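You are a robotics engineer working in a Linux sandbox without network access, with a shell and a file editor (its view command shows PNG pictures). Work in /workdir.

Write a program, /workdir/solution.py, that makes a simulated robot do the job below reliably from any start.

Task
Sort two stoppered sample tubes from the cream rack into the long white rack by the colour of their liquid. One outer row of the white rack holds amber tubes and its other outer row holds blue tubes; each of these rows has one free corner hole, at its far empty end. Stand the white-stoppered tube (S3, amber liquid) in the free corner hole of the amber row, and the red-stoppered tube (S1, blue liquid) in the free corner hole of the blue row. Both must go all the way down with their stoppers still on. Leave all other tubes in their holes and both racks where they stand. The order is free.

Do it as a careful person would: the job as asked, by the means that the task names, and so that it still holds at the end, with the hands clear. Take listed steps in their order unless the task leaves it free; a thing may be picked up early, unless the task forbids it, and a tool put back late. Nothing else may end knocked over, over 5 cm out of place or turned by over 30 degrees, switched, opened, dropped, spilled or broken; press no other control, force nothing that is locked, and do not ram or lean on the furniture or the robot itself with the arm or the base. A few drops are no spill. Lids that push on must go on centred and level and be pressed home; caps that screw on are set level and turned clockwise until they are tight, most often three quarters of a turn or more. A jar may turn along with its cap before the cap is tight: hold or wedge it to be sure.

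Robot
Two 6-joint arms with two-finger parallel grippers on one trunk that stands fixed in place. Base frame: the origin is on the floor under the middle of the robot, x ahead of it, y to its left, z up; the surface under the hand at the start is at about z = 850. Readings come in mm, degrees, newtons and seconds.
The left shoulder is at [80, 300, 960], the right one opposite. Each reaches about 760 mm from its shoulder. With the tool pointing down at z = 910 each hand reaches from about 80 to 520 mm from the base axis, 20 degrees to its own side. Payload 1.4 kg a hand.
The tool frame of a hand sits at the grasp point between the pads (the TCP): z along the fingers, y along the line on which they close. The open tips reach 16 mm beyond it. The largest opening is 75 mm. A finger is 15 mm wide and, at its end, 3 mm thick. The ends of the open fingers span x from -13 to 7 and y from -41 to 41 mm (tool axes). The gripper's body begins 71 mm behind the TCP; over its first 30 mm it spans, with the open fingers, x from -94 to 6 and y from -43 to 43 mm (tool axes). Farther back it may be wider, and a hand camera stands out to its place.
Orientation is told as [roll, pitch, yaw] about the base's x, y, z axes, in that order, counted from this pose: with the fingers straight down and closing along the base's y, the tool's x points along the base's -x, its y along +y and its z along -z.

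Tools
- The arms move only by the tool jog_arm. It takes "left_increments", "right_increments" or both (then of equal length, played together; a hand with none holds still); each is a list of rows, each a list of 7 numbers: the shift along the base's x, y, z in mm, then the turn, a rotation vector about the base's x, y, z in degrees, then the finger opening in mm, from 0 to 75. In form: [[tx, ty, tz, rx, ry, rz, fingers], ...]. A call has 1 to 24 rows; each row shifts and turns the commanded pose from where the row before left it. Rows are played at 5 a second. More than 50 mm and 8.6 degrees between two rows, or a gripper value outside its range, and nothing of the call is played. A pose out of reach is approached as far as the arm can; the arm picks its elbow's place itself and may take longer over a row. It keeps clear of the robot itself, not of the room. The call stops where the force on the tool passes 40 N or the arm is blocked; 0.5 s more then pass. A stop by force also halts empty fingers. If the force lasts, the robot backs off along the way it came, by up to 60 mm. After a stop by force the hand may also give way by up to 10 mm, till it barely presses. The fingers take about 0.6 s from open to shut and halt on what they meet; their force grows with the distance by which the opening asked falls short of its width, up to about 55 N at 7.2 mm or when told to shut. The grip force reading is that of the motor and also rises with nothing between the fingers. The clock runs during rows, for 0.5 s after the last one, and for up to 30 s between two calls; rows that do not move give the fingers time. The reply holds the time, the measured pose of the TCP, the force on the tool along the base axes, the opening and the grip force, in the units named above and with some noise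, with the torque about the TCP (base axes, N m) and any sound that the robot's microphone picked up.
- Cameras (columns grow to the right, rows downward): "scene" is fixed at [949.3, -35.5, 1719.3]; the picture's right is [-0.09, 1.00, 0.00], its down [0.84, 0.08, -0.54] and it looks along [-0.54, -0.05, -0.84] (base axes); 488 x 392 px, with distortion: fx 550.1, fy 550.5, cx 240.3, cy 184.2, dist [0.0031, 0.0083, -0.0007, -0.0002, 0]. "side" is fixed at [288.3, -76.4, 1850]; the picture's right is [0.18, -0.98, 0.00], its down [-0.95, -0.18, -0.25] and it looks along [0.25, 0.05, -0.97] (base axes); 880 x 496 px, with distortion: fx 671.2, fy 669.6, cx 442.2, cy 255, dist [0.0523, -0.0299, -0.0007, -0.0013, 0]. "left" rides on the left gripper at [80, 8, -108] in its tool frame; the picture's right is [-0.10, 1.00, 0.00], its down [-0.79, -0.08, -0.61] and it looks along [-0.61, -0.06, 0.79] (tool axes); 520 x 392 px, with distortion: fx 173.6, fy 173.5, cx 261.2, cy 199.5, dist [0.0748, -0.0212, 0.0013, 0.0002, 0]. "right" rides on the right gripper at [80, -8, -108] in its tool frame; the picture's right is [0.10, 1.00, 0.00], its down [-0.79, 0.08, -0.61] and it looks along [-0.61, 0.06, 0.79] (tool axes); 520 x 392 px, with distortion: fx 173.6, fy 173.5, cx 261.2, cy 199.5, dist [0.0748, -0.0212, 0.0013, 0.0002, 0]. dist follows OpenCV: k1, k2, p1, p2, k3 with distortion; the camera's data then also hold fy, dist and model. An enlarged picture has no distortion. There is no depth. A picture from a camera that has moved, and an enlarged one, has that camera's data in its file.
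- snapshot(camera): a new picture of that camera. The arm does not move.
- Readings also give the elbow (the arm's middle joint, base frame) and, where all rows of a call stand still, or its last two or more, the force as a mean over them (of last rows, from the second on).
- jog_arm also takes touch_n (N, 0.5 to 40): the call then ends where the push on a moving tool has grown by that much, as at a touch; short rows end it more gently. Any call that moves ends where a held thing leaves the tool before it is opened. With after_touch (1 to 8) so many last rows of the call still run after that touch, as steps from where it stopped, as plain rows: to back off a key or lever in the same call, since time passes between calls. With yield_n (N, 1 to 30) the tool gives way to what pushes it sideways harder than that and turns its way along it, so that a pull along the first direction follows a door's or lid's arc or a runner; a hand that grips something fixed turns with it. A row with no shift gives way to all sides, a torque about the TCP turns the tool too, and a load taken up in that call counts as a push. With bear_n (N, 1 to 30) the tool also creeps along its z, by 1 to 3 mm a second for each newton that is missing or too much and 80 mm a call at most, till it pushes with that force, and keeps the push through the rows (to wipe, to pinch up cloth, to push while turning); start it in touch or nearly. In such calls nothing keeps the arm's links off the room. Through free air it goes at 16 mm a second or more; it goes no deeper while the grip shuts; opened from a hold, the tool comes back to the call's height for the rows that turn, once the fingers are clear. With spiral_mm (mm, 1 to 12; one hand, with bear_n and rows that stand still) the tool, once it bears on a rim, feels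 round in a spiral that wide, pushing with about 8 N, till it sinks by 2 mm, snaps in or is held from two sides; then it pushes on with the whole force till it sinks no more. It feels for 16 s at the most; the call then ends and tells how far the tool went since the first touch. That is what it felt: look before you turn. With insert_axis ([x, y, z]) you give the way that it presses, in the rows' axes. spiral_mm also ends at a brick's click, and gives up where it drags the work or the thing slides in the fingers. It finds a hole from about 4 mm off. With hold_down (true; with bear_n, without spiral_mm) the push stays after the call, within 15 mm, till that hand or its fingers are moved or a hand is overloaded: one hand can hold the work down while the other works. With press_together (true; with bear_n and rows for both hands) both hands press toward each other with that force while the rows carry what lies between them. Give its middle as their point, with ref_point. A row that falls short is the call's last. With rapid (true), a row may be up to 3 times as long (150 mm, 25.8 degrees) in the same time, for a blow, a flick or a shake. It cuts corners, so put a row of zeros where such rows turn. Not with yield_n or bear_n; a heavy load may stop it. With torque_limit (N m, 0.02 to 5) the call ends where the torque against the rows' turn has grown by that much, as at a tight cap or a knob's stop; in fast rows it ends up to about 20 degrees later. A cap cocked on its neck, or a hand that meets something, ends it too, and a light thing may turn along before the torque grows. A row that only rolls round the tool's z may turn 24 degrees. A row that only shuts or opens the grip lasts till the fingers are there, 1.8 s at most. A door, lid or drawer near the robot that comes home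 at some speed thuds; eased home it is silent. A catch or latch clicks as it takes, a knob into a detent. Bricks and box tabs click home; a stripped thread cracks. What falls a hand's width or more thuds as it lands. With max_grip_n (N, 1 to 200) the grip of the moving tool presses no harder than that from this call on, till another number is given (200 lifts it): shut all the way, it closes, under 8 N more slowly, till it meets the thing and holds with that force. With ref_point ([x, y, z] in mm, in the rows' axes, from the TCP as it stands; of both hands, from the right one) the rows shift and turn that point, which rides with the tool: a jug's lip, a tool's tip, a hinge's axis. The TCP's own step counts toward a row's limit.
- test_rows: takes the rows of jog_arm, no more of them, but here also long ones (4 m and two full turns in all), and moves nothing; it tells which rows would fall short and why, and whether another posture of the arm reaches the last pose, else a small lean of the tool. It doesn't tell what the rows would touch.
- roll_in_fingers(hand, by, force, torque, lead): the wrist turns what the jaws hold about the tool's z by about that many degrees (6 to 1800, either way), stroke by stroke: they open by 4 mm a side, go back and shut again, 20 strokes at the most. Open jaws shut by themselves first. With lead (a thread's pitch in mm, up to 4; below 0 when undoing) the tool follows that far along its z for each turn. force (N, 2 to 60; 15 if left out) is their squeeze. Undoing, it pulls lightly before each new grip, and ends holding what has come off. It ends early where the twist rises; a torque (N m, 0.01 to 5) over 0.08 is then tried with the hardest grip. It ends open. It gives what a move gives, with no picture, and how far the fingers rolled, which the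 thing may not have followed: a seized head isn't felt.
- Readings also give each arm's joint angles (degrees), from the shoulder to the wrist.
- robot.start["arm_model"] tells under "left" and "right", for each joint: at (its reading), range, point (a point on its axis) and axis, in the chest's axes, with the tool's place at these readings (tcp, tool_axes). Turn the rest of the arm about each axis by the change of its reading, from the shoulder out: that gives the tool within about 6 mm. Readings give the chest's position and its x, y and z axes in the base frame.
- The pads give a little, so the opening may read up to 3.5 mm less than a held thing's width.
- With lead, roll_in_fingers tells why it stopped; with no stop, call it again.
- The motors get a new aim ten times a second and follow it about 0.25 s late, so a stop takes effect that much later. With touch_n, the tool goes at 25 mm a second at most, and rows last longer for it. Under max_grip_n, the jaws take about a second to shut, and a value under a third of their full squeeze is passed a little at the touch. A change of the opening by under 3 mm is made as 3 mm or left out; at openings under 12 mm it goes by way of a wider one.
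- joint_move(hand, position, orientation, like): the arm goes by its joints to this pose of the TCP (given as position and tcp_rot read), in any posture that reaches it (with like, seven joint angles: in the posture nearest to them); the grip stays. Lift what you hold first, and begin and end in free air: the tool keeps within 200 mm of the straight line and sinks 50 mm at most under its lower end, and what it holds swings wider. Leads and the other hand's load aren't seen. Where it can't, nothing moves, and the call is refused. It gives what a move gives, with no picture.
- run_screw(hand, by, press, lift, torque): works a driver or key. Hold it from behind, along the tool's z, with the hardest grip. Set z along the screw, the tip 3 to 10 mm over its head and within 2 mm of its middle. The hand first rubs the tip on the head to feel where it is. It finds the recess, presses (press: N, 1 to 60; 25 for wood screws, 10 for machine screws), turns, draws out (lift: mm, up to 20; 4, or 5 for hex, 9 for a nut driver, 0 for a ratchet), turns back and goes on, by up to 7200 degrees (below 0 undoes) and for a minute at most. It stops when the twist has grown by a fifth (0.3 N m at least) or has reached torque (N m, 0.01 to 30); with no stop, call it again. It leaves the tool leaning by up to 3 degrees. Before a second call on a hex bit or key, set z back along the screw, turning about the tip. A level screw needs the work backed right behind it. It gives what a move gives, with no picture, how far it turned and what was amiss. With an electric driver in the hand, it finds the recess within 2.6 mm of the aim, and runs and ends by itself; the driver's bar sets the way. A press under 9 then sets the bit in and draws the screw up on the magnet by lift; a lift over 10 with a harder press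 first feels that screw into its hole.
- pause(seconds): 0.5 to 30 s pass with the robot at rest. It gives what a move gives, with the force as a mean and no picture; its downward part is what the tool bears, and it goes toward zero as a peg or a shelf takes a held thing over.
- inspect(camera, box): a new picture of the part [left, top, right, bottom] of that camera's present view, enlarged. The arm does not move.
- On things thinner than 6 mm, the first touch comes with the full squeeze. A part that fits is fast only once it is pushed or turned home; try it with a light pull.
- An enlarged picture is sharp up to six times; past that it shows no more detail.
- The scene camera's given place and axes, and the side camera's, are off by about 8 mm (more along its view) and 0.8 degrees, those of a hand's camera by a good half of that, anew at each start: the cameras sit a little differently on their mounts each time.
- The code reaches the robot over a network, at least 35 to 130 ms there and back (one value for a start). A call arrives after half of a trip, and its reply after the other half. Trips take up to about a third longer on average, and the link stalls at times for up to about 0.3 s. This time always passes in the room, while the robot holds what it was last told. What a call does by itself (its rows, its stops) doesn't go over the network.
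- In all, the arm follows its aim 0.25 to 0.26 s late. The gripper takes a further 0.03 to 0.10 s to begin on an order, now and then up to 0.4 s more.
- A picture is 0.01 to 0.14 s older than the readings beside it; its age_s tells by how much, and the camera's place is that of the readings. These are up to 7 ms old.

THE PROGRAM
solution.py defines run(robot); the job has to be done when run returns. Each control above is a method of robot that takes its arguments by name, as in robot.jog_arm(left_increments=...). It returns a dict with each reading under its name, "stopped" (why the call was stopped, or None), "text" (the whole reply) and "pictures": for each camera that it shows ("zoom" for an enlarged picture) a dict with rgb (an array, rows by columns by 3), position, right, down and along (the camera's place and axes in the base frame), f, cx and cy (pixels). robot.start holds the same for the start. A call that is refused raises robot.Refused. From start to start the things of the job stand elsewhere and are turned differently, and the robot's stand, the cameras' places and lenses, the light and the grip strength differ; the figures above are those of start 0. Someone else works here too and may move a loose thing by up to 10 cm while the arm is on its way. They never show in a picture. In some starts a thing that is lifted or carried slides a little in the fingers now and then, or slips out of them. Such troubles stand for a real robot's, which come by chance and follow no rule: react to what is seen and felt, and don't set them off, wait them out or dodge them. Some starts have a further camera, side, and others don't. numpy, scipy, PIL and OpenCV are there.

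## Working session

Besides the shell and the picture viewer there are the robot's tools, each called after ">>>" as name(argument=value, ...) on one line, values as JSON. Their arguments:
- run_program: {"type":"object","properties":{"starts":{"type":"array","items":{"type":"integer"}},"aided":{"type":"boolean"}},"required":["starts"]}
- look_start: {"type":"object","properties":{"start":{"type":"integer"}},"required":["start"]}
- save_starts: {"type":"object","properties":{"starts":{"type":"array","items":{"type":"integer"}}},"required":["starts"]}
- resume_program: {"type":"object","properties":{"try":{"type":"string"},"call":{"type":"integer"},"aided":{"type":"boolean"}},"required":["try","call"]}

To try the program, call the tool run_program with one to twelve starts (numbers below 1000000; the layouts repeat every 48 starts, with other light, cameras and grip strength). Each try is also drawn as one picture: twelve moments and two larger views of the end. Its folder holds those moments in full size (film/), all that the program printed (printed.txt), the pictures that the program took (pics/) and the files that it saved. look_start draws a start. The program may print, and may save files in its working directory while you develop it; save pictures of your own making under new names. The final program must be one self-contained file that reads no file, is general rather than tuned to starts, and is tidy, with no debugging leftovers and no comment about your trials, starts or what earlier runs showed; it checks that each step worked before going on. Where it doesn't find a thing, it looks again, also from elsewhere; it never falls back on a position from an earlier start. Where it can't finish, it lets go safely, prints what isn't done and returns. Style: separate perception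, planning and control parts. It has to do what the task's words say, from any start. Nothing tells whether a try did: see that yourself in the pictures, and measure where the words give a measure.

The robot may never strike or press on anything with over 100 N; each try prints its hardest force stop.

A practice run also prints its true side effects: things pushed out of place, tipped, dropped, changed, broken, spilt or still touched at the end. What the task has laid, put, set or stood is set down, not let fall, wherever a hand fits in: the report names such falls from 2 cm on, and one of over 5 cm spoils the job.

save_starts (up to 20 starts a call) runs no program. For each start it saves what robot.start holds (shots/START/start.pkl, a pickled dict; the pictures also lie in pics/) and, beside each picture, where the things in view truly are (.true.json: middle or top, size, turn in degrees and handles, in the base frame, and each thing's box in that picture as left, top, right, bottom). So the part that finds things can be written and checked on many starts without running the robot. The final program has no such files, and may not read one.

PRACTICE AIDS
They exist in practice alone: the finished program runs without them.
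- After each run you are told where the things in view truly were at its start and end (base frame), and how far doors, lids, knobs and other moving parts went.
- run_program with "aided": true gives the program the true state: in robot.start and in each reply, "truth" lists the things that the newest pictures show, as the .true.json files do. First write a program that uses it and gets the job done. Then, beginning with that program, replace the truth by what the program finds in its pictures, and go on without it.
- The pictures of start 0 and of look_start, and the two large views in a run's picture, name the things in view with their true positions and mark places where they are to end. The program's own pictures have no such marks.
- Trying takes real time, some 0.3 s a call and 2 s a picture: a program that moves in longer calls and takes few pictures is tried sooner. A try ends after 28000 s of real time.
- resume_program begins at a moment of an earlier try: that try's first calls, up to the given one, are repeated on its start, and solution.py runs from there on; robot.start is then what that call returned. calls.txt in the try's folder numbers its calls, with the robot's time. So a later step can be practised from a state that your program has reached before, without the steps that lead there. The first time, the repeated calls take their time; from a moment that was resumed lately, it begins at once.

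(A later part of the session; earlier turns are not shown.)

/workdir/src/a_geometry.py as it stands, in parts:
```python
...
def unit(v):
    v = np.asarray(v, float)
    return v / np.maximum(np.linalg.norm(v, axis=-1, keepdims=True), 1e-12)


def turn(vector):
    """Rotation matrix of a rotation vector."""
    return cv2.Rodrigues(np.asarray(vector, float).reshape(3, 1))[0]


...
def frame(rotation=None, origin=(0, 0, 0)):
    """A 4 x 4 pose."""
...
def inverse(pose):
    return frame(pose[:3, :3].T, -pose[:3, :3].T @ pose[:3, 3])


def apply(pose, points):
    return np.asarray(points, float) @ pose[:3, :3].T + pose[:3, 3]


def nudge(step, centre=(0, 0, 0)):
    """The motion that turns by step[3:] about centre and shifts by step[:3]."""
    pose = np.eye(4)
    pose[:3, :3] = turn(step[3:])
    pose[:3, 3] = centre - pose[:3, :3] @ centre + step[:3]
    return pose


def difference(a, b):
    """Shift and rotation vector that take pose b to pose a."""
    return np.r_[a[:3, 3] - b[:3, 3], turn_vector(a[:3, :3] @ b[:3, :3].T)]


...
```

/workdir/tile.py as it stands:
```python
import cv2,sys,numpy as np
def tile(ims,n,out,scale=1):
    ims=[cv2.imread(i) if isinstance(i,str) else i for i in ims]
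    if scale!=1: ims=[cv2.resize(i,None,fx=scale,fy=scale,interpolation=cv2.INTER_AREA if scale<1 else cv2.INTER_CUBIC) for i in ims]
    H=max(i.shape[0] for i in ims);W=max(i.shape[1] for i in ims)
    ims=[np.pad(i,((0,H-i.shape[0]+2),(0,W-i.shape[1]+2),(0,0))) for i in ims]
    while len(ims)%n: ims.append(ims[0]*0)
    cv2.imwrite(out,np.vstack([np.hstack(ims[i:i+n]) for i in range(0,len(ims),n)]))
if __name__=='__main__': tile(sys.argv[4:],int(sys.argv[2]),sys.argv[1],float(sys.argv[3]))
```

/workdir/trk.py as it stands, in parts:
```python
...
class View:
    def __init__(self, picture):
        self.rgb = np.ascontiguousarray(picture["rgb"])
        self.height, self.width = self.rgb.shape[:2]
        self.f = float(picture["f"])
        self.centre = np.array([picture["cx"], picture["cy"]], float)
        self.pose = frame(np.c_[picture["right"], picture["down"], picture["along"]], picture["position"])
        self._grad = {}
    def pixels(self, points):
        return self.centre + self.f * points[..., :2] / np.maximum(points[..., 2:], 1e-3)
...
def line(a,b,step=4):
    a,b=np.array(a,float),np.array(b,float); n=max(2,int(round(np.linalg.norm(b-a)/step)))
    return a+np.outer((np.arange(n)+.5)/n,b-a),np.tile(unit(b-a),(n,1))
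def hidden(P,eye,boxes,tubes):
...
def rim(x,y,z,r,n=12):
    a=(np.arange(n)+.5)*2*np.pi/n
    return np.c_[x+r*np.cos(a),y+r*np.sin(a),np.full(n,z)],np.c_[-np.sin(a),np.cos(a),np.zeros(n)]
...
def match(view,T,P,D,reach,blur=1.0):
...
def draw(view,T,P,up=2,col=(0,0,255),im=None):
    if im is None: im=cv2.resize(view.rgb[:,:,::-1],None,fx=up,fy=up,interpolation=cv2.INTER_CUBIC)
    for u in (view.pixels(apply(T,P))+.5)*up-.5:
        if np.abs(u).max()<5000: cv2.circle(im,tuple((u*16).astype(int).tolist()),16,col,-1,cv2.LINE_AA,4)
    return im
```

View /workdir/v/w.png

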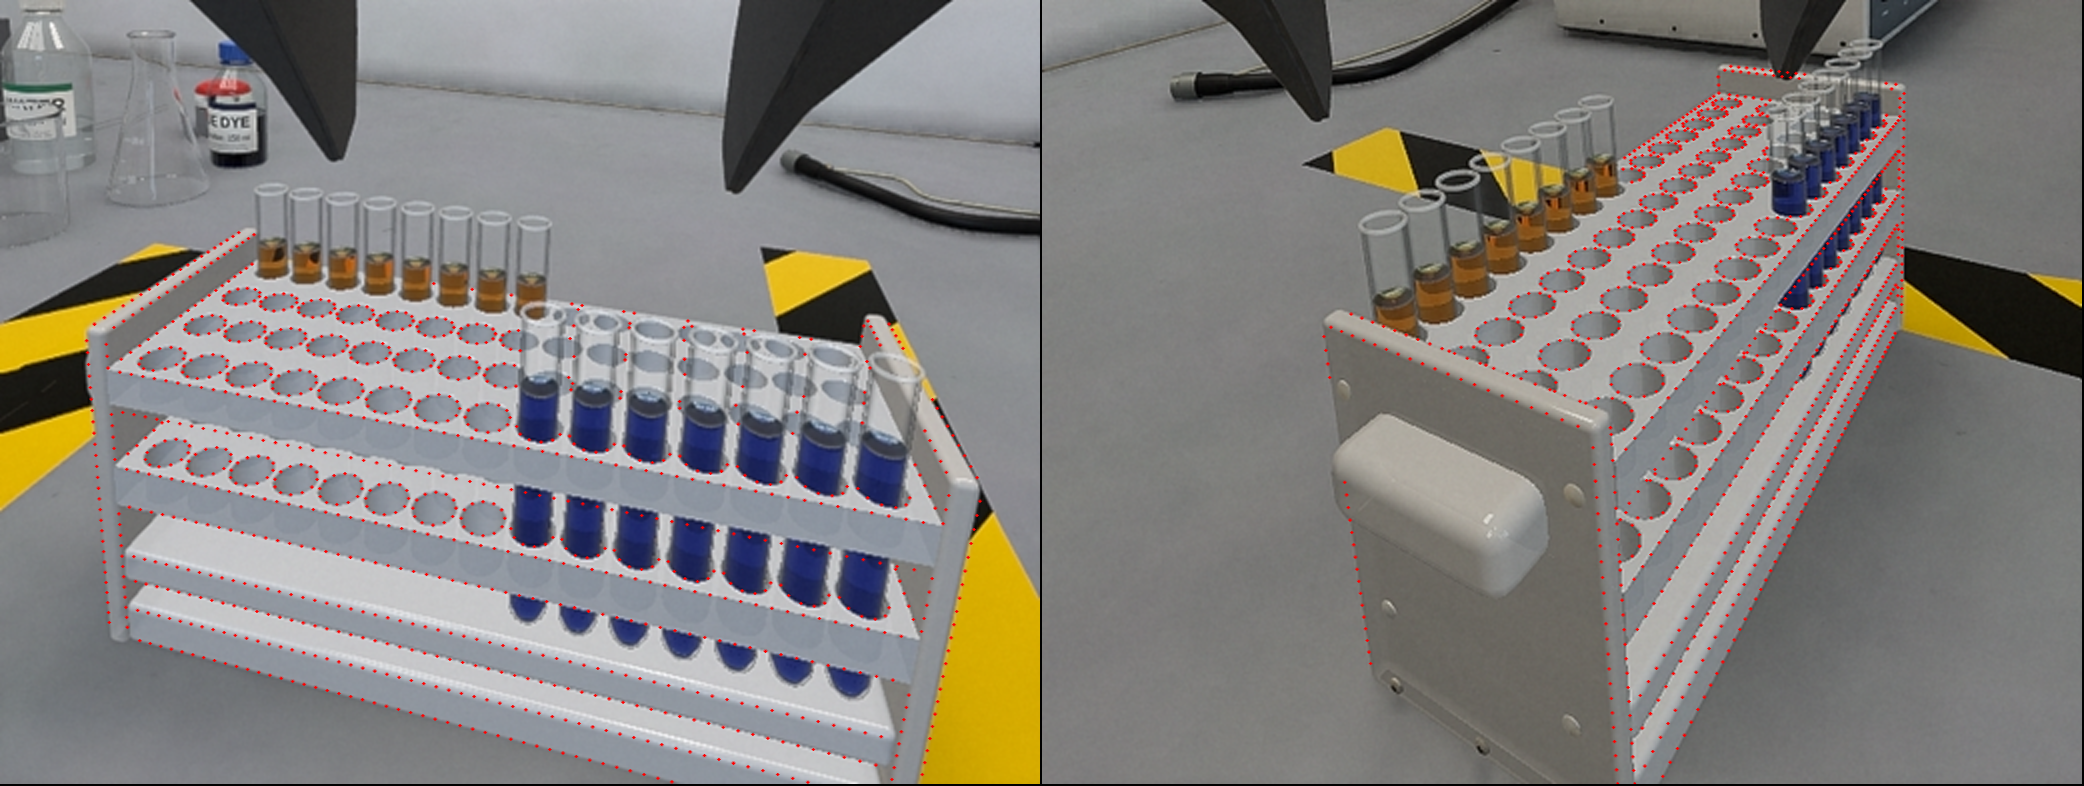

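```bash
cd /workdir; cat > geo3.py <<'E'
from trk import *
import pickle
from tile import tile
np.set_printoptions(precision=1,suppress=True,linewidth=170)
log,shots=pickle.load(open('runs/005_start9/out.pkl','rb'))
Z={s[0]:View(s[2]) for s in shots if 'dist' not in s[2]}
def white(g):
    E=[];H=[np.linspace([g[f'xa{i}'],g[f'ya{i}']],[g[f'xb{i}'],g[f'yb{i}']],15) for i in range(4)]
    boxes=[((-g['w'],-g['yi'],z-g['t']),(g['wb'],g['yi'],z)) for z in (g['zt'],g['zm'])]
    for z,t,w in ((g['zt'],g['t'],g['w']),(g['zm'],g['t2'],g['w2'])):
        E+=[rim(x,y,z,g['r']) for h in H for x,y in h]
        E+=[line((x,-115,zz),(x,115,zz)) for x in(-w,g['wb']) for zz in (z,z-t)]
    for s,yi,yo in ((-1,g['yi'],g['yo']),(1,g['yi2'],g['yo2'])):
        boxes.append(((-g['we'],min(s*yi,s*yo),0),(g['we'],max(s*yi,s*yo),g['ze'])))
        for y in (yi,yo):
            E.append(line((-40,s*y,g['ze']),(40,s*y,g['ze'])))
            E+=[line((k*g['we'],s*y,4),(k*g['we'],s*y,112)) for k in(-1,1)]
        E+=[line((-38,s*g['yp'],z),(38,s*g['yp'],z)) for z in (g['zt'],g['zm'])]
        E+=[line((s*g['wf'],-115,g[k]),(s*g['wf'],115,g[k])) for k in('f0','f1','b0','b1')]
    boxes+=[((-g['wf'],-g['yi'],g[a]),(g['wf'],g['yi'],g[b])) for a,b in(('f0','f1'),('b0','b1'))]
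    boxes.append(((-24,124,92),(24,143,110)))
    tubes=[(x,y,37,138,6.5) for x,y in np.r_[H[3][:8],H[0][8:]]]
    return np.vstack([e[0] for e in E]),np.vstack([e[1] for e in E]),boxes,tubes
if __name__=='__main__':
    G,T=pickle.load(open('geo_w.pkl','rb'))
    G=dict(r=6.6,zt=103,zm=68,t=10.5,t2=10.5,w=41.5,w2=41.5,wb=41.5,yi=118,yo=124.5,yi2=118,yo2=124.5,yp=118,wf=41,f1=36,f0=26,b1=14,b0=2,we=42.5,ze=115.5)
    for i in range(4): G.update({f'xa{i}':(i-1.5)*22,f'ya{i}':106,f'xb{i}':(i-1.5)*21.4+1,f'yb{i}':-106})
    fix={k:G.pop(k) for k in('ya0','yb0','xa3','xb3','zt')}
    for t in T: T[t]=T[t]@frame(None,[0,0,-1.3])
    keys=list(G);tags=list(T)
    for it,reach in enumerate([5,5,5,4,4,4,3,3,3,2.5,2.5,2.5,2,2,2]):
        P,D,B,U=white({**G,**fix}); M={}
        for t in tags:
            vis=np.flatnonzero(~hidden(P,inverse(T[t])[:3,3],B,U)); m,n,w=match(Z[t],T[t],P[vis],D[vis],reach); ok=w>.2; M[t]=(vis[ok],m[ok],n[ok],w[ok])
        def res(x):
            P=white({**dict(zip(keys,x)),**fix})[0]; o=[]
            for i,t in enumerate(tags):
                vis,m,n,w=M[t]; o.append(w*((Z[t].pixels(apply(T[t]@nudge(x[len(keys)+6*i:][:6]),P[vis]))-m)*n).sum(1))
            return np.r_[np.concatenate(o),(x[:len(keys)]-list(G.values()))*(.5 if it>2 else 30)]
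        r=optimize.least_squares(res,np.r_[list(G.values()),np.zeros(6*len(tags))],loss='cauchy',f_scale=reach/6,max_nfev=6,x_scale='jac')
        G=dict(zip(keys,r.x))
        for i,t in enumerate(tags): T[t]=T[t]@nudge(r.x[len(keys)+6*i:][:6])
    print({k:round(float(v),2) for k,v in {**G,**fix}.items()},np.median(np.abs(r.fun)))
    P,D,B,U=white({**G,**fix})
    ims=[draw(Z[t],T[t],P[~hidden(P,inverse(T[t])[:3,3],B,U)])[::-1,::-1] for t in ['w2','w4']]
    tile(ims,2,f'v/w.png'); pickle.dump(({**G,**fix},T),open(f'geo_w2.pkl','wb'))
E
python3 geo3.py
```

```text
{'r': 6.5, 'zm': 69.1, 't': 11.96, 't2': 13.92, 'w': 41.31, 'w2': 41.21, 'wb': 43.52, 'yi': 117.68, 'yo': 124.72, 'yi2': 117.57, 'yo2': 124.66, 'yp': 118.17, 'wf': 40.74, 'f1': 36.16, 'f0': 26.63, 'b1': 15.23, 'b0': 3.01, 'we': 40.99, 'ze': 115.01, 'xa0': -31.75, 'xb0': -31.38, 'xa1': -10.24, 'ya1': 106.04, 'xb1': -10.02, 'yb1': -106.01, 'xa2': 11.24, 'ya2': 105.97, 'xb2': 11.5, 'yb2': -105.93, 'ya3': 106.2, 'yb3': -106.07, 'ya0': 106.0, 'yb0': -106.0, 'xa3': 33.0, 'xb3': 33.1, 'zt': 103.0} 0.15037739013201315Traceback (most recent call last):
  File "/workdir/geo3.py", line 45, in <module>
    ims=[draw(Z[t],T[t],P[~hidden(P,inverse(T[t])[:3,3],B,U)])[::-1,::-1] for t in ['w2','w4']]
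                   ~^^^
KeyError: 'w2'
```

View /workdir/v/w.png

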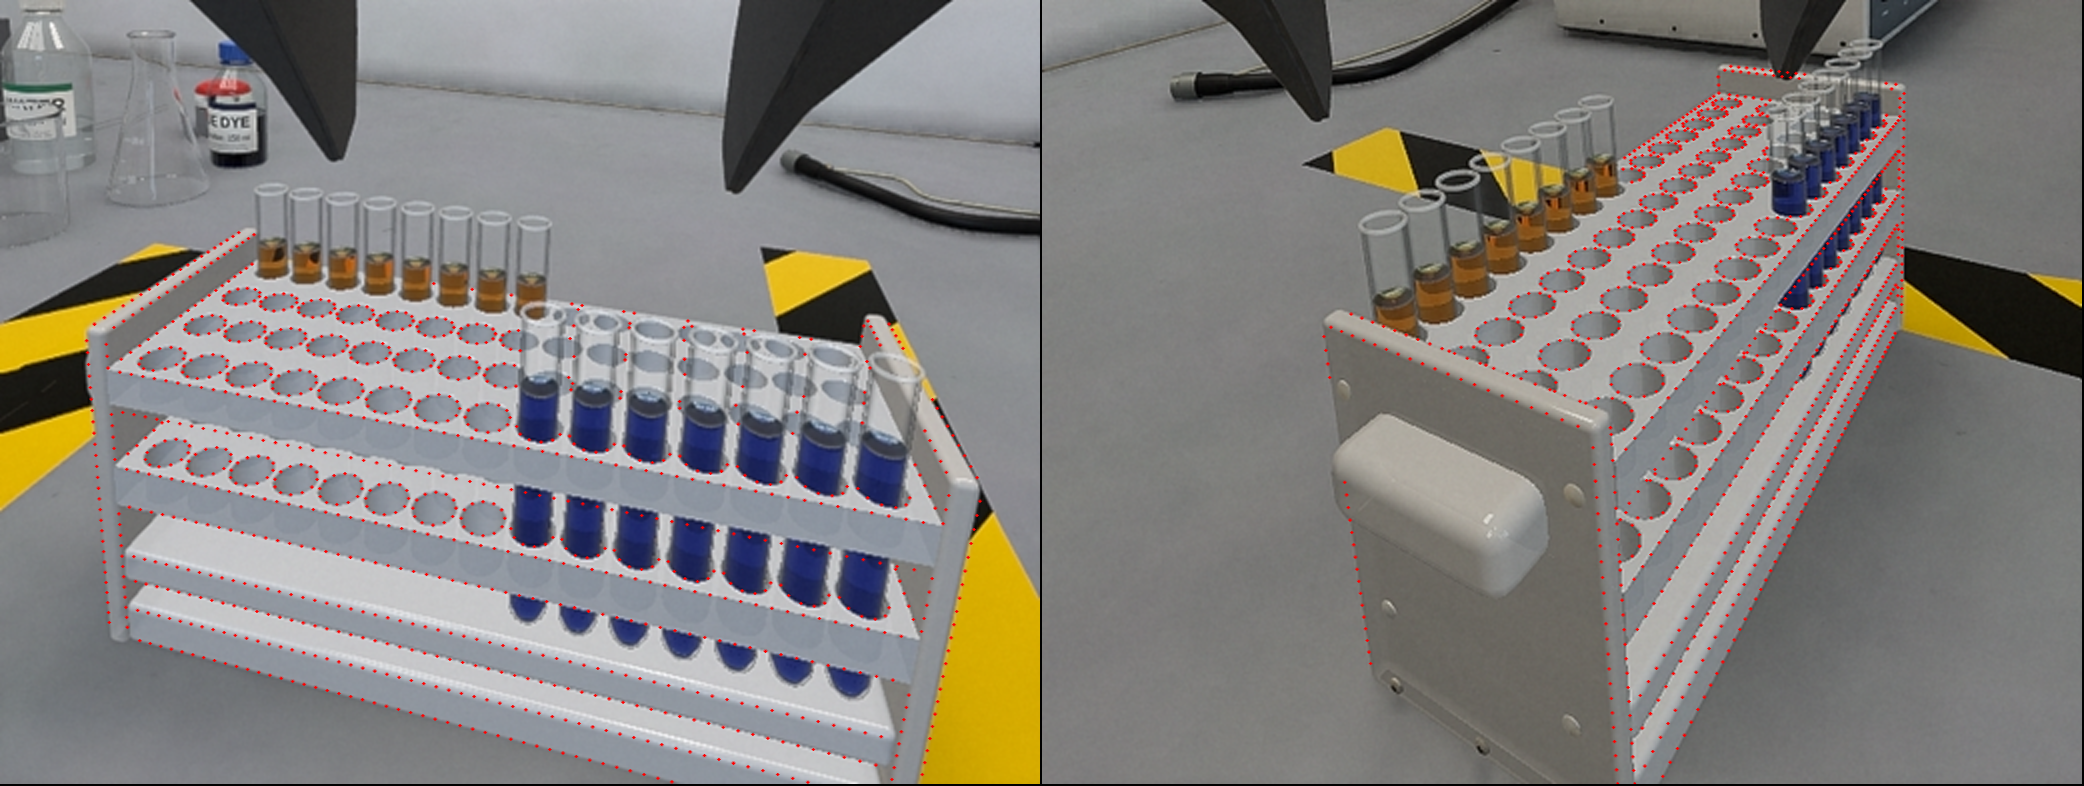

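```bash
cd /workdir; cat > src/b_models.py <<'E'


# ----------------------------------------------------------------------------- object models

TABLE_Z = 850.0
TUBE_RADIUS, TUBE_LENGTH = 6.0, 100.0
STOPPER_RADIUS, STOPPER_HEIGHT = 7.0, 11.0
BLUE, AMBER, RED = range(3)


def line_samples(a, b, spacing=4.0):
    """Points on a straight edge, each followed by the edge's direction."""
    a, b = np.array(a, float), np.array(b, float)
    count = max(2, round(np.linalg.norm(b - a) / spacing))
    points = a + np.outer((np.arange(count) + 0.5) / count, b - a)
    return np.c_[points, np.tile(unit(b - a), (count, 1))]


def ring_samples(x, y, z, radius, count=12):
    """Points on a level circle, each followed by its tangent."""
    angle = (np.arange(count) + 0.5) * 2 * np.pi / count
    cos, sin, zero = np.cos(angle), np.sin(angle), np.zeros(count)
    return np.c_[x + radius * cos, y + radius * sin, zero + z, -sin, cos, zero]


class Rack:
    """A rack in its own frame: origin on the table under its middle, y along its rows."""

    def __init__(self, name, rows, columns, pitch, hole_radius, plates, shelves, half_width, ends, seat):
        self.name, self.pitch, self.seat = name, np.array(pitch), seat
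        self.top = plates[0][1]
        grid = np.stack(np.meshgrid(np.arange(rows) - (rows - 1) / 2,
                                    np.arange(columns) - (columns - 1) / 2, indexing="ij"), -1)
        self.holes = grid * self.pitch
        inner, outer, end_width, end_height = ends
        self.size = np.array([end_width, outer, end_height])
        self.boxes, rims, outline = [], [], []
        for low, high in plates:
            rims += [ring_samples(x, y, high, hole_radius) for x, y in self.holes.reshape(-1, 2)]
        for low, high in plates + shelves:
            self.boxes.append(((-half_width, -inner, low), (half_width, inner, high)))
            for x, z in itertools.product((-half_width, half_width), (low, high)):
                outline.append(line_samples((x, 2 - inner, z), (x, inner - 2, z)))
        for side in (-1, 1):
            near, far = sorted((side * inner, side * outer))
            self.boxes.append(((-end_width, near, 0), (end_width, far, end_height)))
            for y in (near, far):
                outline.append(line_samples((3 - end_width, y, end_height), (end_width - 3, y, end_height)))
                outline += [line_samples((x, y, 4), (x, y, end_height - 3)) for x in (-end_width, end_width)]
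            outline.append(line_samples((3 - end_width, side * inner, self.top),
                                        (end_width - 3, side * inner, self.top)))
        self.edges = np.vstack(rims + outline)
        self.is_rim = np.arange(len(self.edges)) < sum(map(len, rims))
        self.tubes = []     # (x, y, top z) of what stands in it
        self.marks = np.zeros((0, 5))   # (x, y, z, colour, weight): where a colour should or shouldn't show

    def hidden(self, points, eye, by_tubes=True):
        """Which points the rack's own parts hide from an eye (all in the rack's frame)."""
        ray = eye - points
        ray[np.abs(ray) < 1e-6] = 1e-6
        hidden = np.zeros(len(points), bool)
        for low, high in self.boxes:
            a, b = (np.add(low, 0.15) - points) / ray, (np.subtract(high, 0.15) - points) / ray
            enter, leave = np.minimum(a, b).max(1), np.maximum(a, b).min(1)
            hidden |= (enter < leave) & (leave > 0)
        for x, y, top in self.tubes if by_tubes else []:
            hidden |= behind_tube(points, eye, (x, y), self.seat, top, TUBE_RADIUS + 0.4)
        return hidden


def behind_tube(points, eye, axis, low, high, radius):
    """Which points an upright cylinder hides from an eye."""
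    ray, offset = eye - points, points[:, :2] - axis
    flat = (ray[:, :2] ** 2).sum(1) + 1e-9
    nearest = -(offset * ray[:, :2]).sum(1) / flat
    depth = radius ** 2 - ((offset + nearest[:, None] * ray[:, :2]) ** 2).sum(1)
    half = np.sqrt(np.maximum(depth, 0) / flat)
    a, b = (np.array([[low], [high]]) - points[:, 2]) / (ray[:, 2] + 1e-9)
    enter = np.maximum(np.maximum(nearest - half, np.minimum(a, b)), 0)
    return (depth > 0) & (enter < np.minimum(nearest + half, np.maximum(a, b)))


def cream_rack():
    return Rack("cream", 2, 6, (26.0, 26.0), 6.8, plates=[(57.0, 60.0), (22.0, 25.0)], shelves=[(1.4, 4.4)],
                half_width=32.0, ends=(80.5, 84.0, 32.4, 61.7), seat=5.0)


def white_rack(mirrored=False):
    """The white rack, amber tubes in its +x row; mirrored tells at which end they stand."""
    rack = Rack("white", 4, 15, (21.55, 15.15), 6.5, plates=[(91.5, 103.0), (57.5, 69.1)],
                shelves=[(26.6, 36.2), (3.0, 15.2)], half_width=41.8, ends=(117.7, 124.7, 42.0, 115.0), seat=37.0)
    marks, rack.goals = [], {}
    for colour, row, count in ((AMBER, rack.holes[-1, ::-1], 8), (BLUE, rack.holes[0], 7)):
        row = row * (1, -1 if mirrored else 1)
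        rack.goals[colour] = np.r_[row[-1], rack.seat]
        rack.tubes += [(x, y, rack.seat + TUBE_LENGTH) for x, y in row[:count]]
        for index, (x, y) in enumerate(row[:-1]):
            marks += [(x, y, z, colour, 1 if index < count else -1) for z in (45, 74, 81, 105, 109)]
    rack.marks = np.array(marks, float)
    return rack
E
cat > src/c_perception.py <<'E'


# ----------------------------------------------------------------------------- perception

def ramp(value, low, high):
    return np.clip((value - low) / (high - low), 0, 1)


def sample(image, pixels):
    """Values of an image at any array of (u, v) places; zero outside it."""
    flat = np.asarray(pixels, np.float32).reshape(-1, 2)
    padded = np.zeros((-(-max(len(flat), 1) // 1024) * 1024, 2), np.float32)
    padded[:len(flat)] = np.clip(flat, -1e4, 1e4)
    values = cv2.remap(image, padded.reshape(-1, 1024, 2), None, cv2.INTER_LINEAR)
    return values.reshape((-1,) + image.shape[2:])[:len(flat)].reshape(pixels.shape[:-1] + image.shape[2:])


def log_gradients(rgb, blur):
    image = np.log(cv2.GaussianBlur(rgb.astype(np.float32), (0, 0), blur) + 25)
    return [cv2.Sobel(image, cv2.CV_32F, dx, 1 - dx) * (blur / 8) for dx in (1, 0)]


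def orientation_field(gx, gy):
    """Edge direction as (cos 2a, sin 2a), of length near one on any clear edge, dark or light."""
    xx, yy, xy = (gx * gx).sum(-1), (gy * gy).sum(-1), (gx * gy).sum(-1)
    return np.dstack([xx - yy, 2 * xy]) / (xx + yy + 0.018 ** 2)[..., None]


class View:
    """One picture without distortion, with the pose that its camera is said to have."""

    def __init__(self, picture):
        self.rgb = np.ascontiguousarray(picture["rgb"])
        self.size = np.array(self.rgb.shape[1::-1])
        self.f = float(picture["f"])
        self.centre = np.array([picture["cx"], picture["cy"]], float)
        self.pose = frame(np.c_[picture["right"], picture["down"], picture["along"]], picture["position"])
        if "dist" in picture:
            matrix = np.array([[self.f, 0, self.centre[0]], [0, picture["fy"], self.centre[1]], [0, 0, 1]])
            wanted = matrix.copy()
            wanted[1, 1] = self.f
            self.rgb = cv2.undistort(self.rgb, matrix, np.array(picture["dist"], float), None, wanted)
        self.gx, self.gy = log_gradients(self.rgb, 0.9)
        self.field = orientation_field(self.gx, self.gy)
        red, green, blue = np.moveaxis(np.log(cv2.GaussianBlur(self.rgb.astype(np.float32), (0, 0), 0.7) + 12), -1, 0)
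        self.colours = np.dstack([
            ramp(blue - np.maximum(red, green), 0.15, 0.45),
            ramp(red - green, 0.22, 0.38) * ramp(green - blue, 0.12, 0.3),
            ramp(red - green, 0.5, 0.8) * ramp(green - blue, 0.4, 0.2)])

    def pixels(self, points):
        """Where points, given in the camera's frame, lie in the picture."""
        return self.centre + self.f * points[..., :2] / np.maximum(points[..., 2:], 1e-3)

    def inside(self, pixels, margin=3):
        return ((pixels >= margin) & (pixels <= self.size - 1 - margin)).all(-1)

    def outline(self, pose, edges):
        """Pixels and unit normals of edge samples of a thing with this pose in the camera's frame."""
        points = apply(pose, edges[:, :3])
        pixels = self.pixels(points)
        along = unit(self.pixels(points + 0.1 * edges[:, 3:] @ pose[:3, :3].T) - pixels)
        return pixels, along[:, ::-1] * (-1, 1)

    def nearest_edges(self, pixels, normals, reach):
        """For each pixel, how far along its normal the best edge lies, and that edge's clearness (0 to 1)."""
        steps = np.linspace(-reach - 0.7, reach + 0.7, 2 * int(np.ceil(reach * 1.4)) + 3)
        places = pixels[:, None] + steps[:, None] * normals[:, None]
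        gx, gy = sample(self.gx, places), sample(self.gy, places)
        nx, ny = normals[:, None, :1], normals[:, None, 1:]
        across = np.linalg.norm(gx * nx + gy * ny, axis=-1)
        along = np.linalg.norm(gx * ny - gy * nx, axis=-1)
        middle = across[:, 1:-1]
        peak = (middle >= across[:, :-2]) & (middle > across[:, 2:]) & (middle > 2 * along[:, 1:-1])
        clearness = peak * middle ** 2 / (middle ** 2 + 0.015 ** 2)
        best = (clearness * np.exp(-1.2 * (steps[1:-1] / reach) ** 2)).argmax(1)
        rows = np.arange(len(pixels))
        a, b, c = (across[rows, best + i] for i in range(3))
        fraction = np.clip(0.5 * (a - c) / np.minimum(a - 2 * b + c, -1e-9), -0.5, 0.5)
        return steps[best + 1] + fraction * (steps[1] - steps[0]), clearness[rows, best] * self.inside(pixels)


def doubled(normals):
    return np.stack([normals[..., 0] ** 2 - normals[..., 1] ** 2, 2 * normals[..., 0] * normals[..., 1]], -1)


class RackFit:
    """Fits a rack to one picture. Its poses take rack points into the camera's frame."""

    def __init__(self, view, rack, pose, covered=None):
        self.view, self.rack = view, rack
        eye = inverse(pose)[:3, 3]
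        pixels = view.pixels(apply(pose, rack.edges[:, :3]))
        margin = -0.15 * view.size[0]
        shown = ~rack.hidden(rack.edges[:, :3], eye) & view.inside(pixels, margin)
        if covered is not None:
            shown &= ~covered(rack.edges[:, :3], eye)
        self.edges, self.is_rim = rack.edges[shown], rack.is_rim[shown]
        facing = rack.marks[:, :3] + 5.5 * unit((eye - rack.marks[:, :3]) * (1, 1, 0))
        self.marks = np.c_[facing, rack.marks[:, 3:]][~rack.hidden(facing, eye, by_tubes=False)]
        self.middle = self.edges[:, :3].mean(0) if len(self.edges) else np.zeros(3)
        self.scale = view.f / max(apply(pose, self.middle)[2], 50)      # pixels per mm

    def colour_score(self, colours, pixels):
        """How well the colours at the marks' pixels (last but one axis) agree with the marks."""
        weights = self.marks[:, 4]
        values = sample(colours, pixels)[..., np.arange(len(weights)), self.marks[:, 3].astype(int)]
        return values @ weights / max((weights > 0).sum(), 1)

    def score(self, pose):
        """Share of the edges that are found where this pose puts them, and the colours' agreement."""
        pixels, normals = self.view.outline(pose, self.edges)
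        inside = self.view.inside(pixels)
        agreement = (sample(self.view.field, pixels) * doubled(normals)).sum(1) * inside
        edges = agreement.sum() / max(inside.sum(), 0.6 * len(inside), 60)
        return edges + 0.25 * self.colour_score(self.view.colours, self.view.pixels(apply(pose, self.marks[:, :3])))

    def refine(self, pose, reaches, spread=(15.0, 0.06), every=1):
        """Pulls the model's edges onto the picture's; spread (mm, rad) is how far the pose may be off."""
        view, edges = self.view, self.edges[::every]
        trust = np.where(self.is_rim[::every], 1.0, 0.5)
        prior = np.diag(np.repeat(1 / np.square(spread), 3))
        moved = np.zeros(6)
        for reach in reaches:
            reach = max(reach * self.scale, 1.5)
            pixels, normals = view.outline(pose, edges)
            gaps, clearness = view.nearest_edges(pixels, normals, reach)
            points, centre = apply(pose, edges[:, :3]), apply(pose, self.middle)
            depth = np.maximum(points[:, 2:], 1.0)
            slope = np.c_[normals, -(normals * points[:, :2] / depth).sum(1)] * view.f / depth
            jacobian = np.c_[slope, np.cross(points - centre, slope)]
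            step = np.zeros(6)
            for width in (reach / 1.5, reach / 3, reach / 4):
                weights = trust * clearness / (1 + ((gaps - jacobian @ step) / width) ** 2) / (3 * reach) ** 2 * 4
                information = jacobian.T @ (jacobian * weights[:, None]) + prior
                step = np.linalg.solve(information, jacobian.T @ (weights * gaps) - prior @ moved)
            pose, moved = nudge(step, centre) @ pose, moved + step
        return pose

    def guesses(self, pose, swing, count):
        """The likeliest poses if the camera is turned by up to swing and stands a little elsewhere."""
        view, edges = self.view, self.edges[::max(1, len(self.edges) // 260)]
        field = cv2.GaussianBlur(view.field, (0, 0), max(1.1 * self.scale, 0.8))
        colours = cv2.GaussianBlur(view.colours, (0, 0), max(2.0 * self.scale, 0.8))
        centre = apply(pose, self.middle)
        sight = unit(centre)
        side = unit(np.cross(sight, (0, 1, 0)))
        axes = np.array([side, np.cross(sight, side), sight])
        half = int(np.ceil(swing * np.linalg.norm(centre) / 2.2))
        grid = np.stack(np.meshgrid(*[np.linspace(-swing, swing, 2 * half + 1)] * 2), -1)
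        pans = Rotation.from_rotvec(grid.reshape(-1, 2) @ axes[:2]).as_matrix().astype(np.float32)
        variants = [np.zeros(4)]
        if swing > 0.04:
            variants += [np.array(v) for v in itertools.product((-.04, .04), (-.04, .04), (-.04, 0, .04), (-.03, .03))]
        found = []
        for variant in variants:
            start = nudge(np.r_[variant[3] * centre, variant[:3] @ axes], centre) @ pose
            wanted = doubled(view.outline(start, edges)[1]).astype(np.float32)
            points = apply(start, np.r_[edges[:, :3], self.marks[:, :3]]).astype(np.float32)
            pixels = view.pixels(points @ pans.transpose(0, 2, 1))
            scores = sample(field, pixels[:, :len(edges)]).reshape(len(pans), -1) @ wanted.ravel() / len(edges)
            scores = (scores + 0.15 * self.colour_score(colours, pixels[:, len(edges):])).reshape(grid.shape[:2])
            peaks = np.flatnonzero(scores == ndimage.maximum_filter(scores, 3))
            found += [(scores.flat[i], frame(pans[i].astype(float)) @ start)
                      for i in peaks[np.argsort(-scores.flat[peaks])[:3]]]
        return [pose for _, pose in sorted(found, key=lambda entry: -entry[0])[:count]]


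def fit_rack(view, rack, pose, swing, covered=None):
    """The rack's pose in the camera's frame, near the given one, and the score of that fit."""
    fit = RackFit(view, rack, pose, covered)
    if len(fit.edges) < 60:
        return pose, 0.0
    starts = fit.guesses(pose, swing, 10 if swing > 0.04 else 3) if swing else [pose]
    every = max(1, len(fit.edges) // 500)
    best = max((fit.refine(start, (3, 3, 2, 2, 1.2), every=every) for start in starts), key=fit.score)
    fit = RackFit(view, rack, best, covered)
    while swing:
        shifts = [(0, side * rack.pitch[1], 0) for side in (-1, 1)] + [(side * rack.pitch[0], 0, 0) for side in (-1, 1)]
        rival = max((fit.refine(best @ frame(None, shift), (2, 1.2), every=every) for shift in shifts), key=fit.score)
        if fit.score(rival) < fit.score(best) + 0.005:
            break
        best = rival
    fit = RackFit(view, rack, best, covered)
    best = fit.refine(best, (2, 1.5, 1.0, 0.8, 0.6))
    return best, fit.score(best)


def standing(pose):
    """The nearest pose of a thing that stands level on the table."""
    yaw = np.arctan2(pose[1, 0] - pose[0, 1], pose[0, 0] + pose[1, 1])
    return frame(turn(yaw * UP), (*pose[:2, 3], TABLE_Z))


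def scan_table(view, rack, count, area=((200, -520), (1000, 680)), cell=2.0):
    """Likely places of a rack anywhere on the table: matches its top plate in a view from above."""
    x, y = (np.arange(low, high, cell) for low, high in zip(*area))
    plane = np.stack(np.broadcast_arrays(x[None], y[:, None], TABLE_Z + rack.top), -1)
    pixels = view.pixels(apply(inverse(view.pose), plane))
    field = orientation_field(*log_gradients(sample(view.rgb, pixels), 0.6))
    field *= ndimage.binary_erosion(view.inside(pixels), iterations=2)[..., None]
    spectrum = fft.fft2(field[..., 0] + 1j * field[..., 1])
    edges = rack.edges[np.abs(rack.edges[:, 2] - rack.top) < 0.01]
    best, best_yaw = np.full(field.shape[:2], -1.0), np.zeros(field.shape[:2])
    for yaw in np.arange(0, np.pi, 1.6 * cell / rack.size[1]):
        spin = turn(yaw * UP)[:2, :2]
        columns, rows = np.rint(edges[:, :2] @ spin.T / cell).astype(int).T
        template = np.zeros(field.shape[:2], np.complex64)
        np.add.at(template, (rows, columns), -((edges[:, 3:5] @ spin.T) @ (1, 1j)) ** 2)
        match = fft.ifft2(spectrum * np.conj(fft.fft2(template))).real / len(edges)
        best_yaw[match > best] = yaw
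        best = np.maximum(best, match)
    peaks = np.argwhere(best == ndimage.maximum_filter(best, 25))
    peaks = peaks[np.argsort(-best[tuple(peaks.T)])[:count]]
    return [(best[row, column], frame(turn(best_yaw[row, column] * UP), (x[column], y[row], TABLE_Z)))
            for row, column in peaks]
E
cat > dev.py <<'E'
import glob,pickle,json,time,os
for _f in sorted(glob.glob('/workdir/src/[a-z]_*.py')): exec(compile(open(_f).read(),_f,'exec'))
from tile import tile
np.set_printoptions(precision=1,suppress=True,linewidth=170)
def draw(view,T,P,up=2,col=(0,0,255),im=None):
    if im is None: im=cv2.resize(view.rgb[:,:,::-1],None,fx=up,fy=up,interpolation=cv2.INTER_CUBIC)
    for u in (view.pixels(apply(T,P[:,:3]))+.5)*up-.5:
        if np.abs(u).max()<5000: cv2.circle(im,tuple((u*16).astype(int).tolist()),12,col,-1,cv2.LINE_AA,4)
    return im
def truth(s):
    for c in ('scene','side','left','right'):
        for t in json.load(open(f'/workdir/shots/{s%48}/pics/000_{c}.true.json'))['things']:
            if t['name']=='cream tube rack':
                p=np.array(t['centre']); p[2]=850; return {'cream':p,'white':p+[164.3,-240,0]}
E
cat > t_scan.py <<'E'
from dev import *
for s in range(40):
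    d=pickle.load(open(f'shots/{s}/start.pkl','rb')); tr=truth(s); o=f'{s:2d}'
    for cam in ('scene','side'):
        v=View(d['pictures'][cam])
        for rack in (cream_rack(),white_rack()):
            t=time.time(); c=scan_table(v,rack,5); e=[np.linalg.norm(p[:3,3]-tr[rack.name]) for _,p in c]; k=int(np.argmin(e))
            o+=f' | {rack.name[0]} rank{k} e{e[k]:3.0f} {c[k][0]:.2f}/{max(x[0] for i,x in enumerate(c) if i!=k):.2f}'
    print(o,round(time.time()-t,1),flush=True)
E
python3 t_scan.py
```

```text
 0 | c rank0 e  7 0.85/0.31 | w rank0 e 12 0.50/0.15 | c rank0 e  7 0.85/0.31 | w rank0 e  8 0.50/0.23 0.4
 1 | c rank0 e 18 0.85/0.34 | w rank0 e 17 0.53/0.34 | c rank0 e 10 0.84/0.32 | w rank0 e  8 0.52/0.15 0.4
 2 | c rank0 e 13 0.83/0.33 | w rank0 e 11 0.45/0.15 | c rank0 e  7 0.83/0.35 | w rank0 e  7 0.41/0.31 0.4
 3 | c rank0 e 27 0.77/0.31 | w rank0 e 26 0.34/0.23 | c rank0 e  4 0.84/0.29 | w rank0 e  7 0.44/0.14 0.4
 4 | c rank0 e  6 0.80/0.32 | w rank0 e 10 0.49/0.14 | c rank0 e  6 0.83/0.67 | w rank0 e  5 0.41/0.26 0.4
 5 | c rank0 e 25 0.82/0.61 | w rank0 e 32 0.46/0.39 | c rank0 e  7 0.87/0.35 | w rank0 e 10 0.46/0.34 0.4
 6 | c rank1 e 22 0.60/0.73 | w rank0 e 21 0.37/0.31 | c rank0 e  8 0.86/0.31 | w rank0 e 10 0.40/0.25 0.4
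 7 | c rank0 e 12 0.87/0.29 | w rank0 e  9 0.63/0.15 | c rank0 e  7 0.85/0.67 | w rank0 e  6 0.40/0.15 0.4
 8 | c rank0 e 10 0.69/0.47 | w rank0 e 11 0.48/0.14 | c rank0 e  3 0.83/0.32 | w rank0 e  5 0.48/0.15 0.4
 9 | c rank0 e  8 0.87/0.38 | w rank0 e  8 0.53/0.38 | c rank0 e  6 0.86/0.31 | w rank0 e  8 0.43/0.38 0.4
10 | c rank0 e  8 0.83/0.34 | w rank0 e 10 0.55/0.18 | c rank0 e  6 0.86/0.30 | w rank0 e  7 0.50/0.41 0.4
11 | c rank0 e 15 0.81/0.34 | w rank0 e 14 0.45/0.32 | c rank0 e  4 0.86/0.35 | w rank0 e  4 0.47/0.38 0.4
12 | c rank0 e 28 0.82/0.33 | w rank0 e 26 0.42/0.17 | c rank0 e  9 0.85/0.34 | w rank0 e  9 0.42/0.13 0.4
13 | c rank1 e 12 0.50/0.85 | w rank0 e 11 0.55/0.43 | c rank0 e  7 0.87/0.30 | w rank0 e  7 0.37/0.16 0.4
14 | c rank0 e  5 0.84/0.34 | w rank0 e  4 0.53/0.46 | c rank0 e 13 0.83/0.30 | w rank0 e 12 0.47/0.13 0.4
15 | c rank0 e  2 0.86/0.35 | w rank0 e  3 0.48/0.35 | c rank0 e  4 0.85/0.30 | w rank0 e  2 0.48/0.40 0.4
16 | c rank0 e 32 0.81/0.37 | w rank0 e 25 0.29/0.19 | c rank0 e  4 0.84/0.30 | w rank0 e  5 0.41/0.14 0.4
17 | c rank0 e 20 0.84/0.37 | w rank0 e 18 0.54/0.43 | c rank0 e  9 0.86/0.34 | w rank0 e 11 0.38/0.16 0.4
18 | c rank0 e 21 0.82/0.49 | w rank0 e 15 0.49/0.16 | c rank0 e 16 0.88/0.29 | w rank0 e 17 0.51/0.36 0.4
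19 | c rank0 e  9 0.85/0.33 | w rank0 e 15 0.49/0.14 | c rank0 e  1 0.82/0.36 | w rank0 e  1 0.46/0.30 0.4
20 | c rank0 e 13 0.81/0.36 | w rank0 e  9 0.48/0.30 | c rank0 e  2 0.79/0.34 | w rank0 e  0 0.41/0.33 0.4
21 | c rank0 e 16 0.87/0.39 | w rank0 e 10 0.51/0.15 | c rank0 e 11 0.78/0.35 | w rank0 e  8 0.34/0.24 0.4
22 | c rank0 e  4 0.89/0.49 | w rank0 e  9 0.68/0.57 | c rank0 e 13 0.87/0.31 | w rank0 e 10 0.46/0.24 0.4
23 | c rank0 e  2 0.82/0.34 | w rank0 e  1 0.34/0.16 | c rank0 e  7 0.79/0.33 | w rank0 e  7 0.43/0.31 0.4
24 | c rank0 e 27 0.80/0.33 | w rank0 e  9 0.45/0.41 | c rank0 e  4 0.86/0.31 | w rank0 e  4 0.37/0.29 0.4
25 | c rank0 e 27 0.75/0.33 | w rank1 e  4 0.36/0.41 | c rank0 e  8 0.82/0.35 | w rank0 e  8 0.47/0.30 0.4
26 | c rank0 e 32 0.90/0.42 | w rank0 e 22 0.61/0.20 | c rank0 e 10 0.84/0.33 | w rank0 e 11 0.52/0.16 0.4
27 | c rank0 e  4 0.87/0.37 | w rank0 e  3 0.57/0.16 | c rank0 e  2 0.87/0.33 | w rank0 e  2 0.45/0.18 0.4
28 | c rank0 e 24 0.86/0.37 | w rank0 e 26 0.57/0.49 | c rank0 e  4 0.84/0.36 | w rank0 e  3 0.38/0.24 0.4
29 | c rank1 e 11 0.61/0.71 | w rank0 e 18 0.27/0.15 | c rank0 e  4 0.80/0.32 | w rank0 e  5 0.48/0.14 0.4
30 | c rank0 e 26 0.87/0.33 | w rank0 e 29 0.48/0.14 | c rank0 e 17 0.85/0.29 | w rank0 e 15 0.43/0.29 0.4
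31 | c rank0 e 21 0.85/0.34 | w rank0 e 22 0.51/0.16 | c rank0 e 12 0.86/0.33 | w rank0 e 14 0.49/0.38 0.4
32 | c rank0 e 13 0.81/0.33 | w rank0 e 10 0.49/0.40 | c rank0 e 19 0.84/0.29 | w rank0 e 18 0.40/0.35 0.4
33 | c rank0 e 11 0.85/0.33 | w rank0 e 13 0.52/0.42 | c rank0 e  4 0.85/0.32 | w rank0 e  3 0.50/0.17 0.4
34 | c rank0 e  7 0.83/0.35 | w rank0 e  5 0.68/0.16 | c rank0 e 11 0.88/0.31 | w rank0 e  9 0.48/0.38 0.4
35 | c rank1 e 26 0.55/0.79 | w rank0 e 24 0.46/0.35 | c rank0 e  6 0.85/0.32 | w rank0 e  2 0.50/0.15 0.4
36 | c rank0 e 10 0.85/0.33 | w rank0 e  9 0.56/0.14 | c rank0 e 11 0.87/0.40 | w rank0 e 14 0.40/0.34 0.4
37 | c rank0 e 21 0.85/0.31 | w rank0 e 15 0.32/0.20 | c rank0 e  6 0.84/0.35 | w rank0 e  4 0.26/0.22 0.4
38 | c rank0 e 15 0.72/0.34 | w rank0 e 14 0.35/0.28 | c rank0 e  3 0.84/0.31 | w rank0 e  3 0.43/0.36 0.5
39 | c rank0 e 14 0.84/0.35 | w rank0 e 16 0.46/0.29 | c rank0 e  3 0.86/0.31 | w rank0 e  4 0.43/0.35 0.4
```

```bash
cd /workdir; cat > t_fit.py <<'E'
from dev import *
log,shots=pickle.load(open('runs/005_start9/out.pkl','rb')); tr=truth(9); rng=np.random.default_rng(0)
ims=[]
for tag,cam,pic,*_ in shots:
    v=View(pic); rack=white_rack() if tag[0]=='w' else cream_rack(); o=f'{tag} {cam} f{v.f:.0f}'
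    W=frame(None,tr[rack.name])
    for k in range(4):
        off=np.r_[rng.normal(0,15,2),0]*(k>0); t=time.time()
        T,s=fit_rack(v,rack,inverse(v.pose)@frame(None,off)@W,0.16)
        d=difference(W@inverse(T),v.pose); o+=f' | {s:.2f} {d[:3]}'+(f' {np.degrees(d[3:])}' if k==0 else '')
    print(o,round(time.time()-t,1),flush=True)
    if tag in('w2','w4') and 'dist' not in pic: ims.append(draw(v,T,RackFit(v,rack,T).edges)[::-1,::-1])
tile(ims,2,'v/a.png',.85)
E
python3 t_fit.py
```

```text
w1 right f174 | 0.99 [ 2.2  6.  -1.6] [ 0.7  1.1 -2.8] | 0.99 [ 2.2  6.1 -1.6] | 0.99 [ 2.2  6.  -1.6] | 0.99 [ 1.7  5.8 -1.8] 0.6
w1 right f359 | 1.10 [ 1.   6.3 -2.1] [ 0.5  0.9 -2.9] | 1.10 [ 1.   6.3 -2.1] | 0.51 [21.5 11.3 -3.3] | 1.10 [ 1.   6.3 -2.1] 0.7
w2 right f174 | 1.02 [ 1.4  9.4 -3.5] [-0.2  0.9 -3. ] | 1.03 [ 1.4  9.4 -3.5] | 1.03 [ 1.4  9.5 -3.5] | 1.03 [ 1.4  9.4 -3.5] 0.4
w2 right f359 | 1.04 [ 1.7  8.8 -3.1] [-0.1  0.8 -2.9] | 1.04 [ 1.7  8.8 -3.1] | 1.04 [ 1.7  8.8 -3.1] | 1.04 [ 1.7  8.8 -3.1] 0.5
w3 right f174 | 0.72 [ 3.6  7.7 -4. ] [ 1.2  4.9 -1.6] | 0.75 [-4.1  9.9  3.4] | 0.74 [0.7 8.4 0. ] | 0.68 [-16.9   0.4   7.8] 0.8
w3 right f359 | 0.91 [-5.8  7.5 -1.9] [ 0.2  3.2 -2.3] | 0.79 [-10.3   7.7   2. ] | 0.91 [-5.9  7.5 -1.9] | 0.64 [-26.7 -10.7   7.5] 0.8
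w4 right f174 | 0.74 [ 1.3  6.2 -3.3] [ 1.5  0.5 -2.5] | 0.74 [ 1.5  5.5 -3.5] | 0.73 [ 1.5  5.4 -3.6] | 0.73 [ 2.4  3.2 -3.5] 0.4
w4 right f359 | 1.01 [ 1.5  6.  -2.9] [ 1.4  0.7 -2.5] | 1.01 [ 1.5  6.  -2.9] | 1.01 [ 1.5  6.  -2.9] | 0.62 [-13.6  -2.4 -17.9] 0.6
c1 right f174 | 0.80 [-4.6  3.1 -5.2] [-0.2  1.3 -2.8] | 0.80 [-4.   2.4 -3.3] | 0.80 [-5.2  3.3 -5.1] | 0.80 [-5.   3.2 -5. ] 0.4
c1 right f530 | 0.85 [-6.5  2.2 -2.9] [-0.6  1.2 -2.9] | 0.85 [-6.5  2.2 -2.9] | 0.85 [-6.5  2.2 -2.9] | 0.85 [-6.5  2.2 -2.9] 0.5
c2 right f174 | 0.80 [-12.9   3.3  -2.9] [-1.6 -0.1 -3. ] | 0.80 [-12.9   3.4  -2.8] | 0.80 [-12.8   3.3  -2.9] | 0.80 [-12.7   3.3  -2.8] 0.4
c2 right f530 | 0.83 [-10.2   2.7  -2.3] [-1.6  0.4 -2.7] | 0.56 [ 18.7 -26.2  18. ] | 0.83 [-10.2   2.7  -2.3] | 0.83 [-10.2   2.7  -2.3] 0.5
c3 left f174 | 0.84 [-2.3  9.8 -0.8] [ 0.   0.9 -1. ] | 0.84 [-2.1 10.1 -0.9] | 0.83 [-2.4  9.3 -0.7] | 0.84 [-2.2 10.  -0.9] 0.3
c3 left f444 | 0.88 [-3.4  7.4  0.8] [ 0.6  1.1 -0.6] | 0.88 [-3.3  7.5  0.7] | 0.40 [ 26.8 -22.4  15.5] | 0.88 [-3.4  7.4  0.8] 0.4
c4 left f174 | 0.76 [-4.8  7.1 -0.3] [ 1.2  1.4 -0.8] | 0.76 [-4.7  7.3 -0.2] | 0.76 [-4.8  7.1 -0.3] | 0.76 [-4.8  7.1 -0.3] 0.3
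c4 left f444 | 0.79 [-5.7  6.4 -0.8] [ 1.3  1.2 -0.7] | 0.79 [-5.7  6.4 -0.8] | 0.79 [-5.7  6.4 -0.8] | 0.36 [15.5 -5.7 -1.1] 0.3
w5 left f174 | 0.79 [-0.2  6.1 -0. ] [ 1.1  1.1 -0.5] | 0.79 [-0.2  6.   0. ] | 0.79 [-0.2  6.1 -0. ] | 0.79 [-0.2  6.1 -0. ] 0.5
w5 left f444 | 1.08 [ 0.7  6.7 -1.1] [ 1.   1.  -0.9] | 1.08 [ 0.7  6.7 -1.1] | 1.08 [ 0.7  6.7 -1.1] | 1.08 [ 0.7  6.7 -1.1] 0.7
w7 left f174 | 0.76 [-1.1  8.  -0.3] [ 2.   1.8 -0.4] | 0.67 [ 17.5  14.3 -12.9] | 0.64 [ 5.3  1.6 -6.1] | 0.76 [-1.3  7.3 -0.1] 0.5
w7 left f359 | 0.98 [-0.8  9.3 -3.2] [ 1.8  1.2 -0.8] | 0.98 [-0.8  9.3 -3.2] | 0.98 [-0.8  9.3 -3.2] | 0.98 [-0.8  9.3 -3.2] 0.6
```

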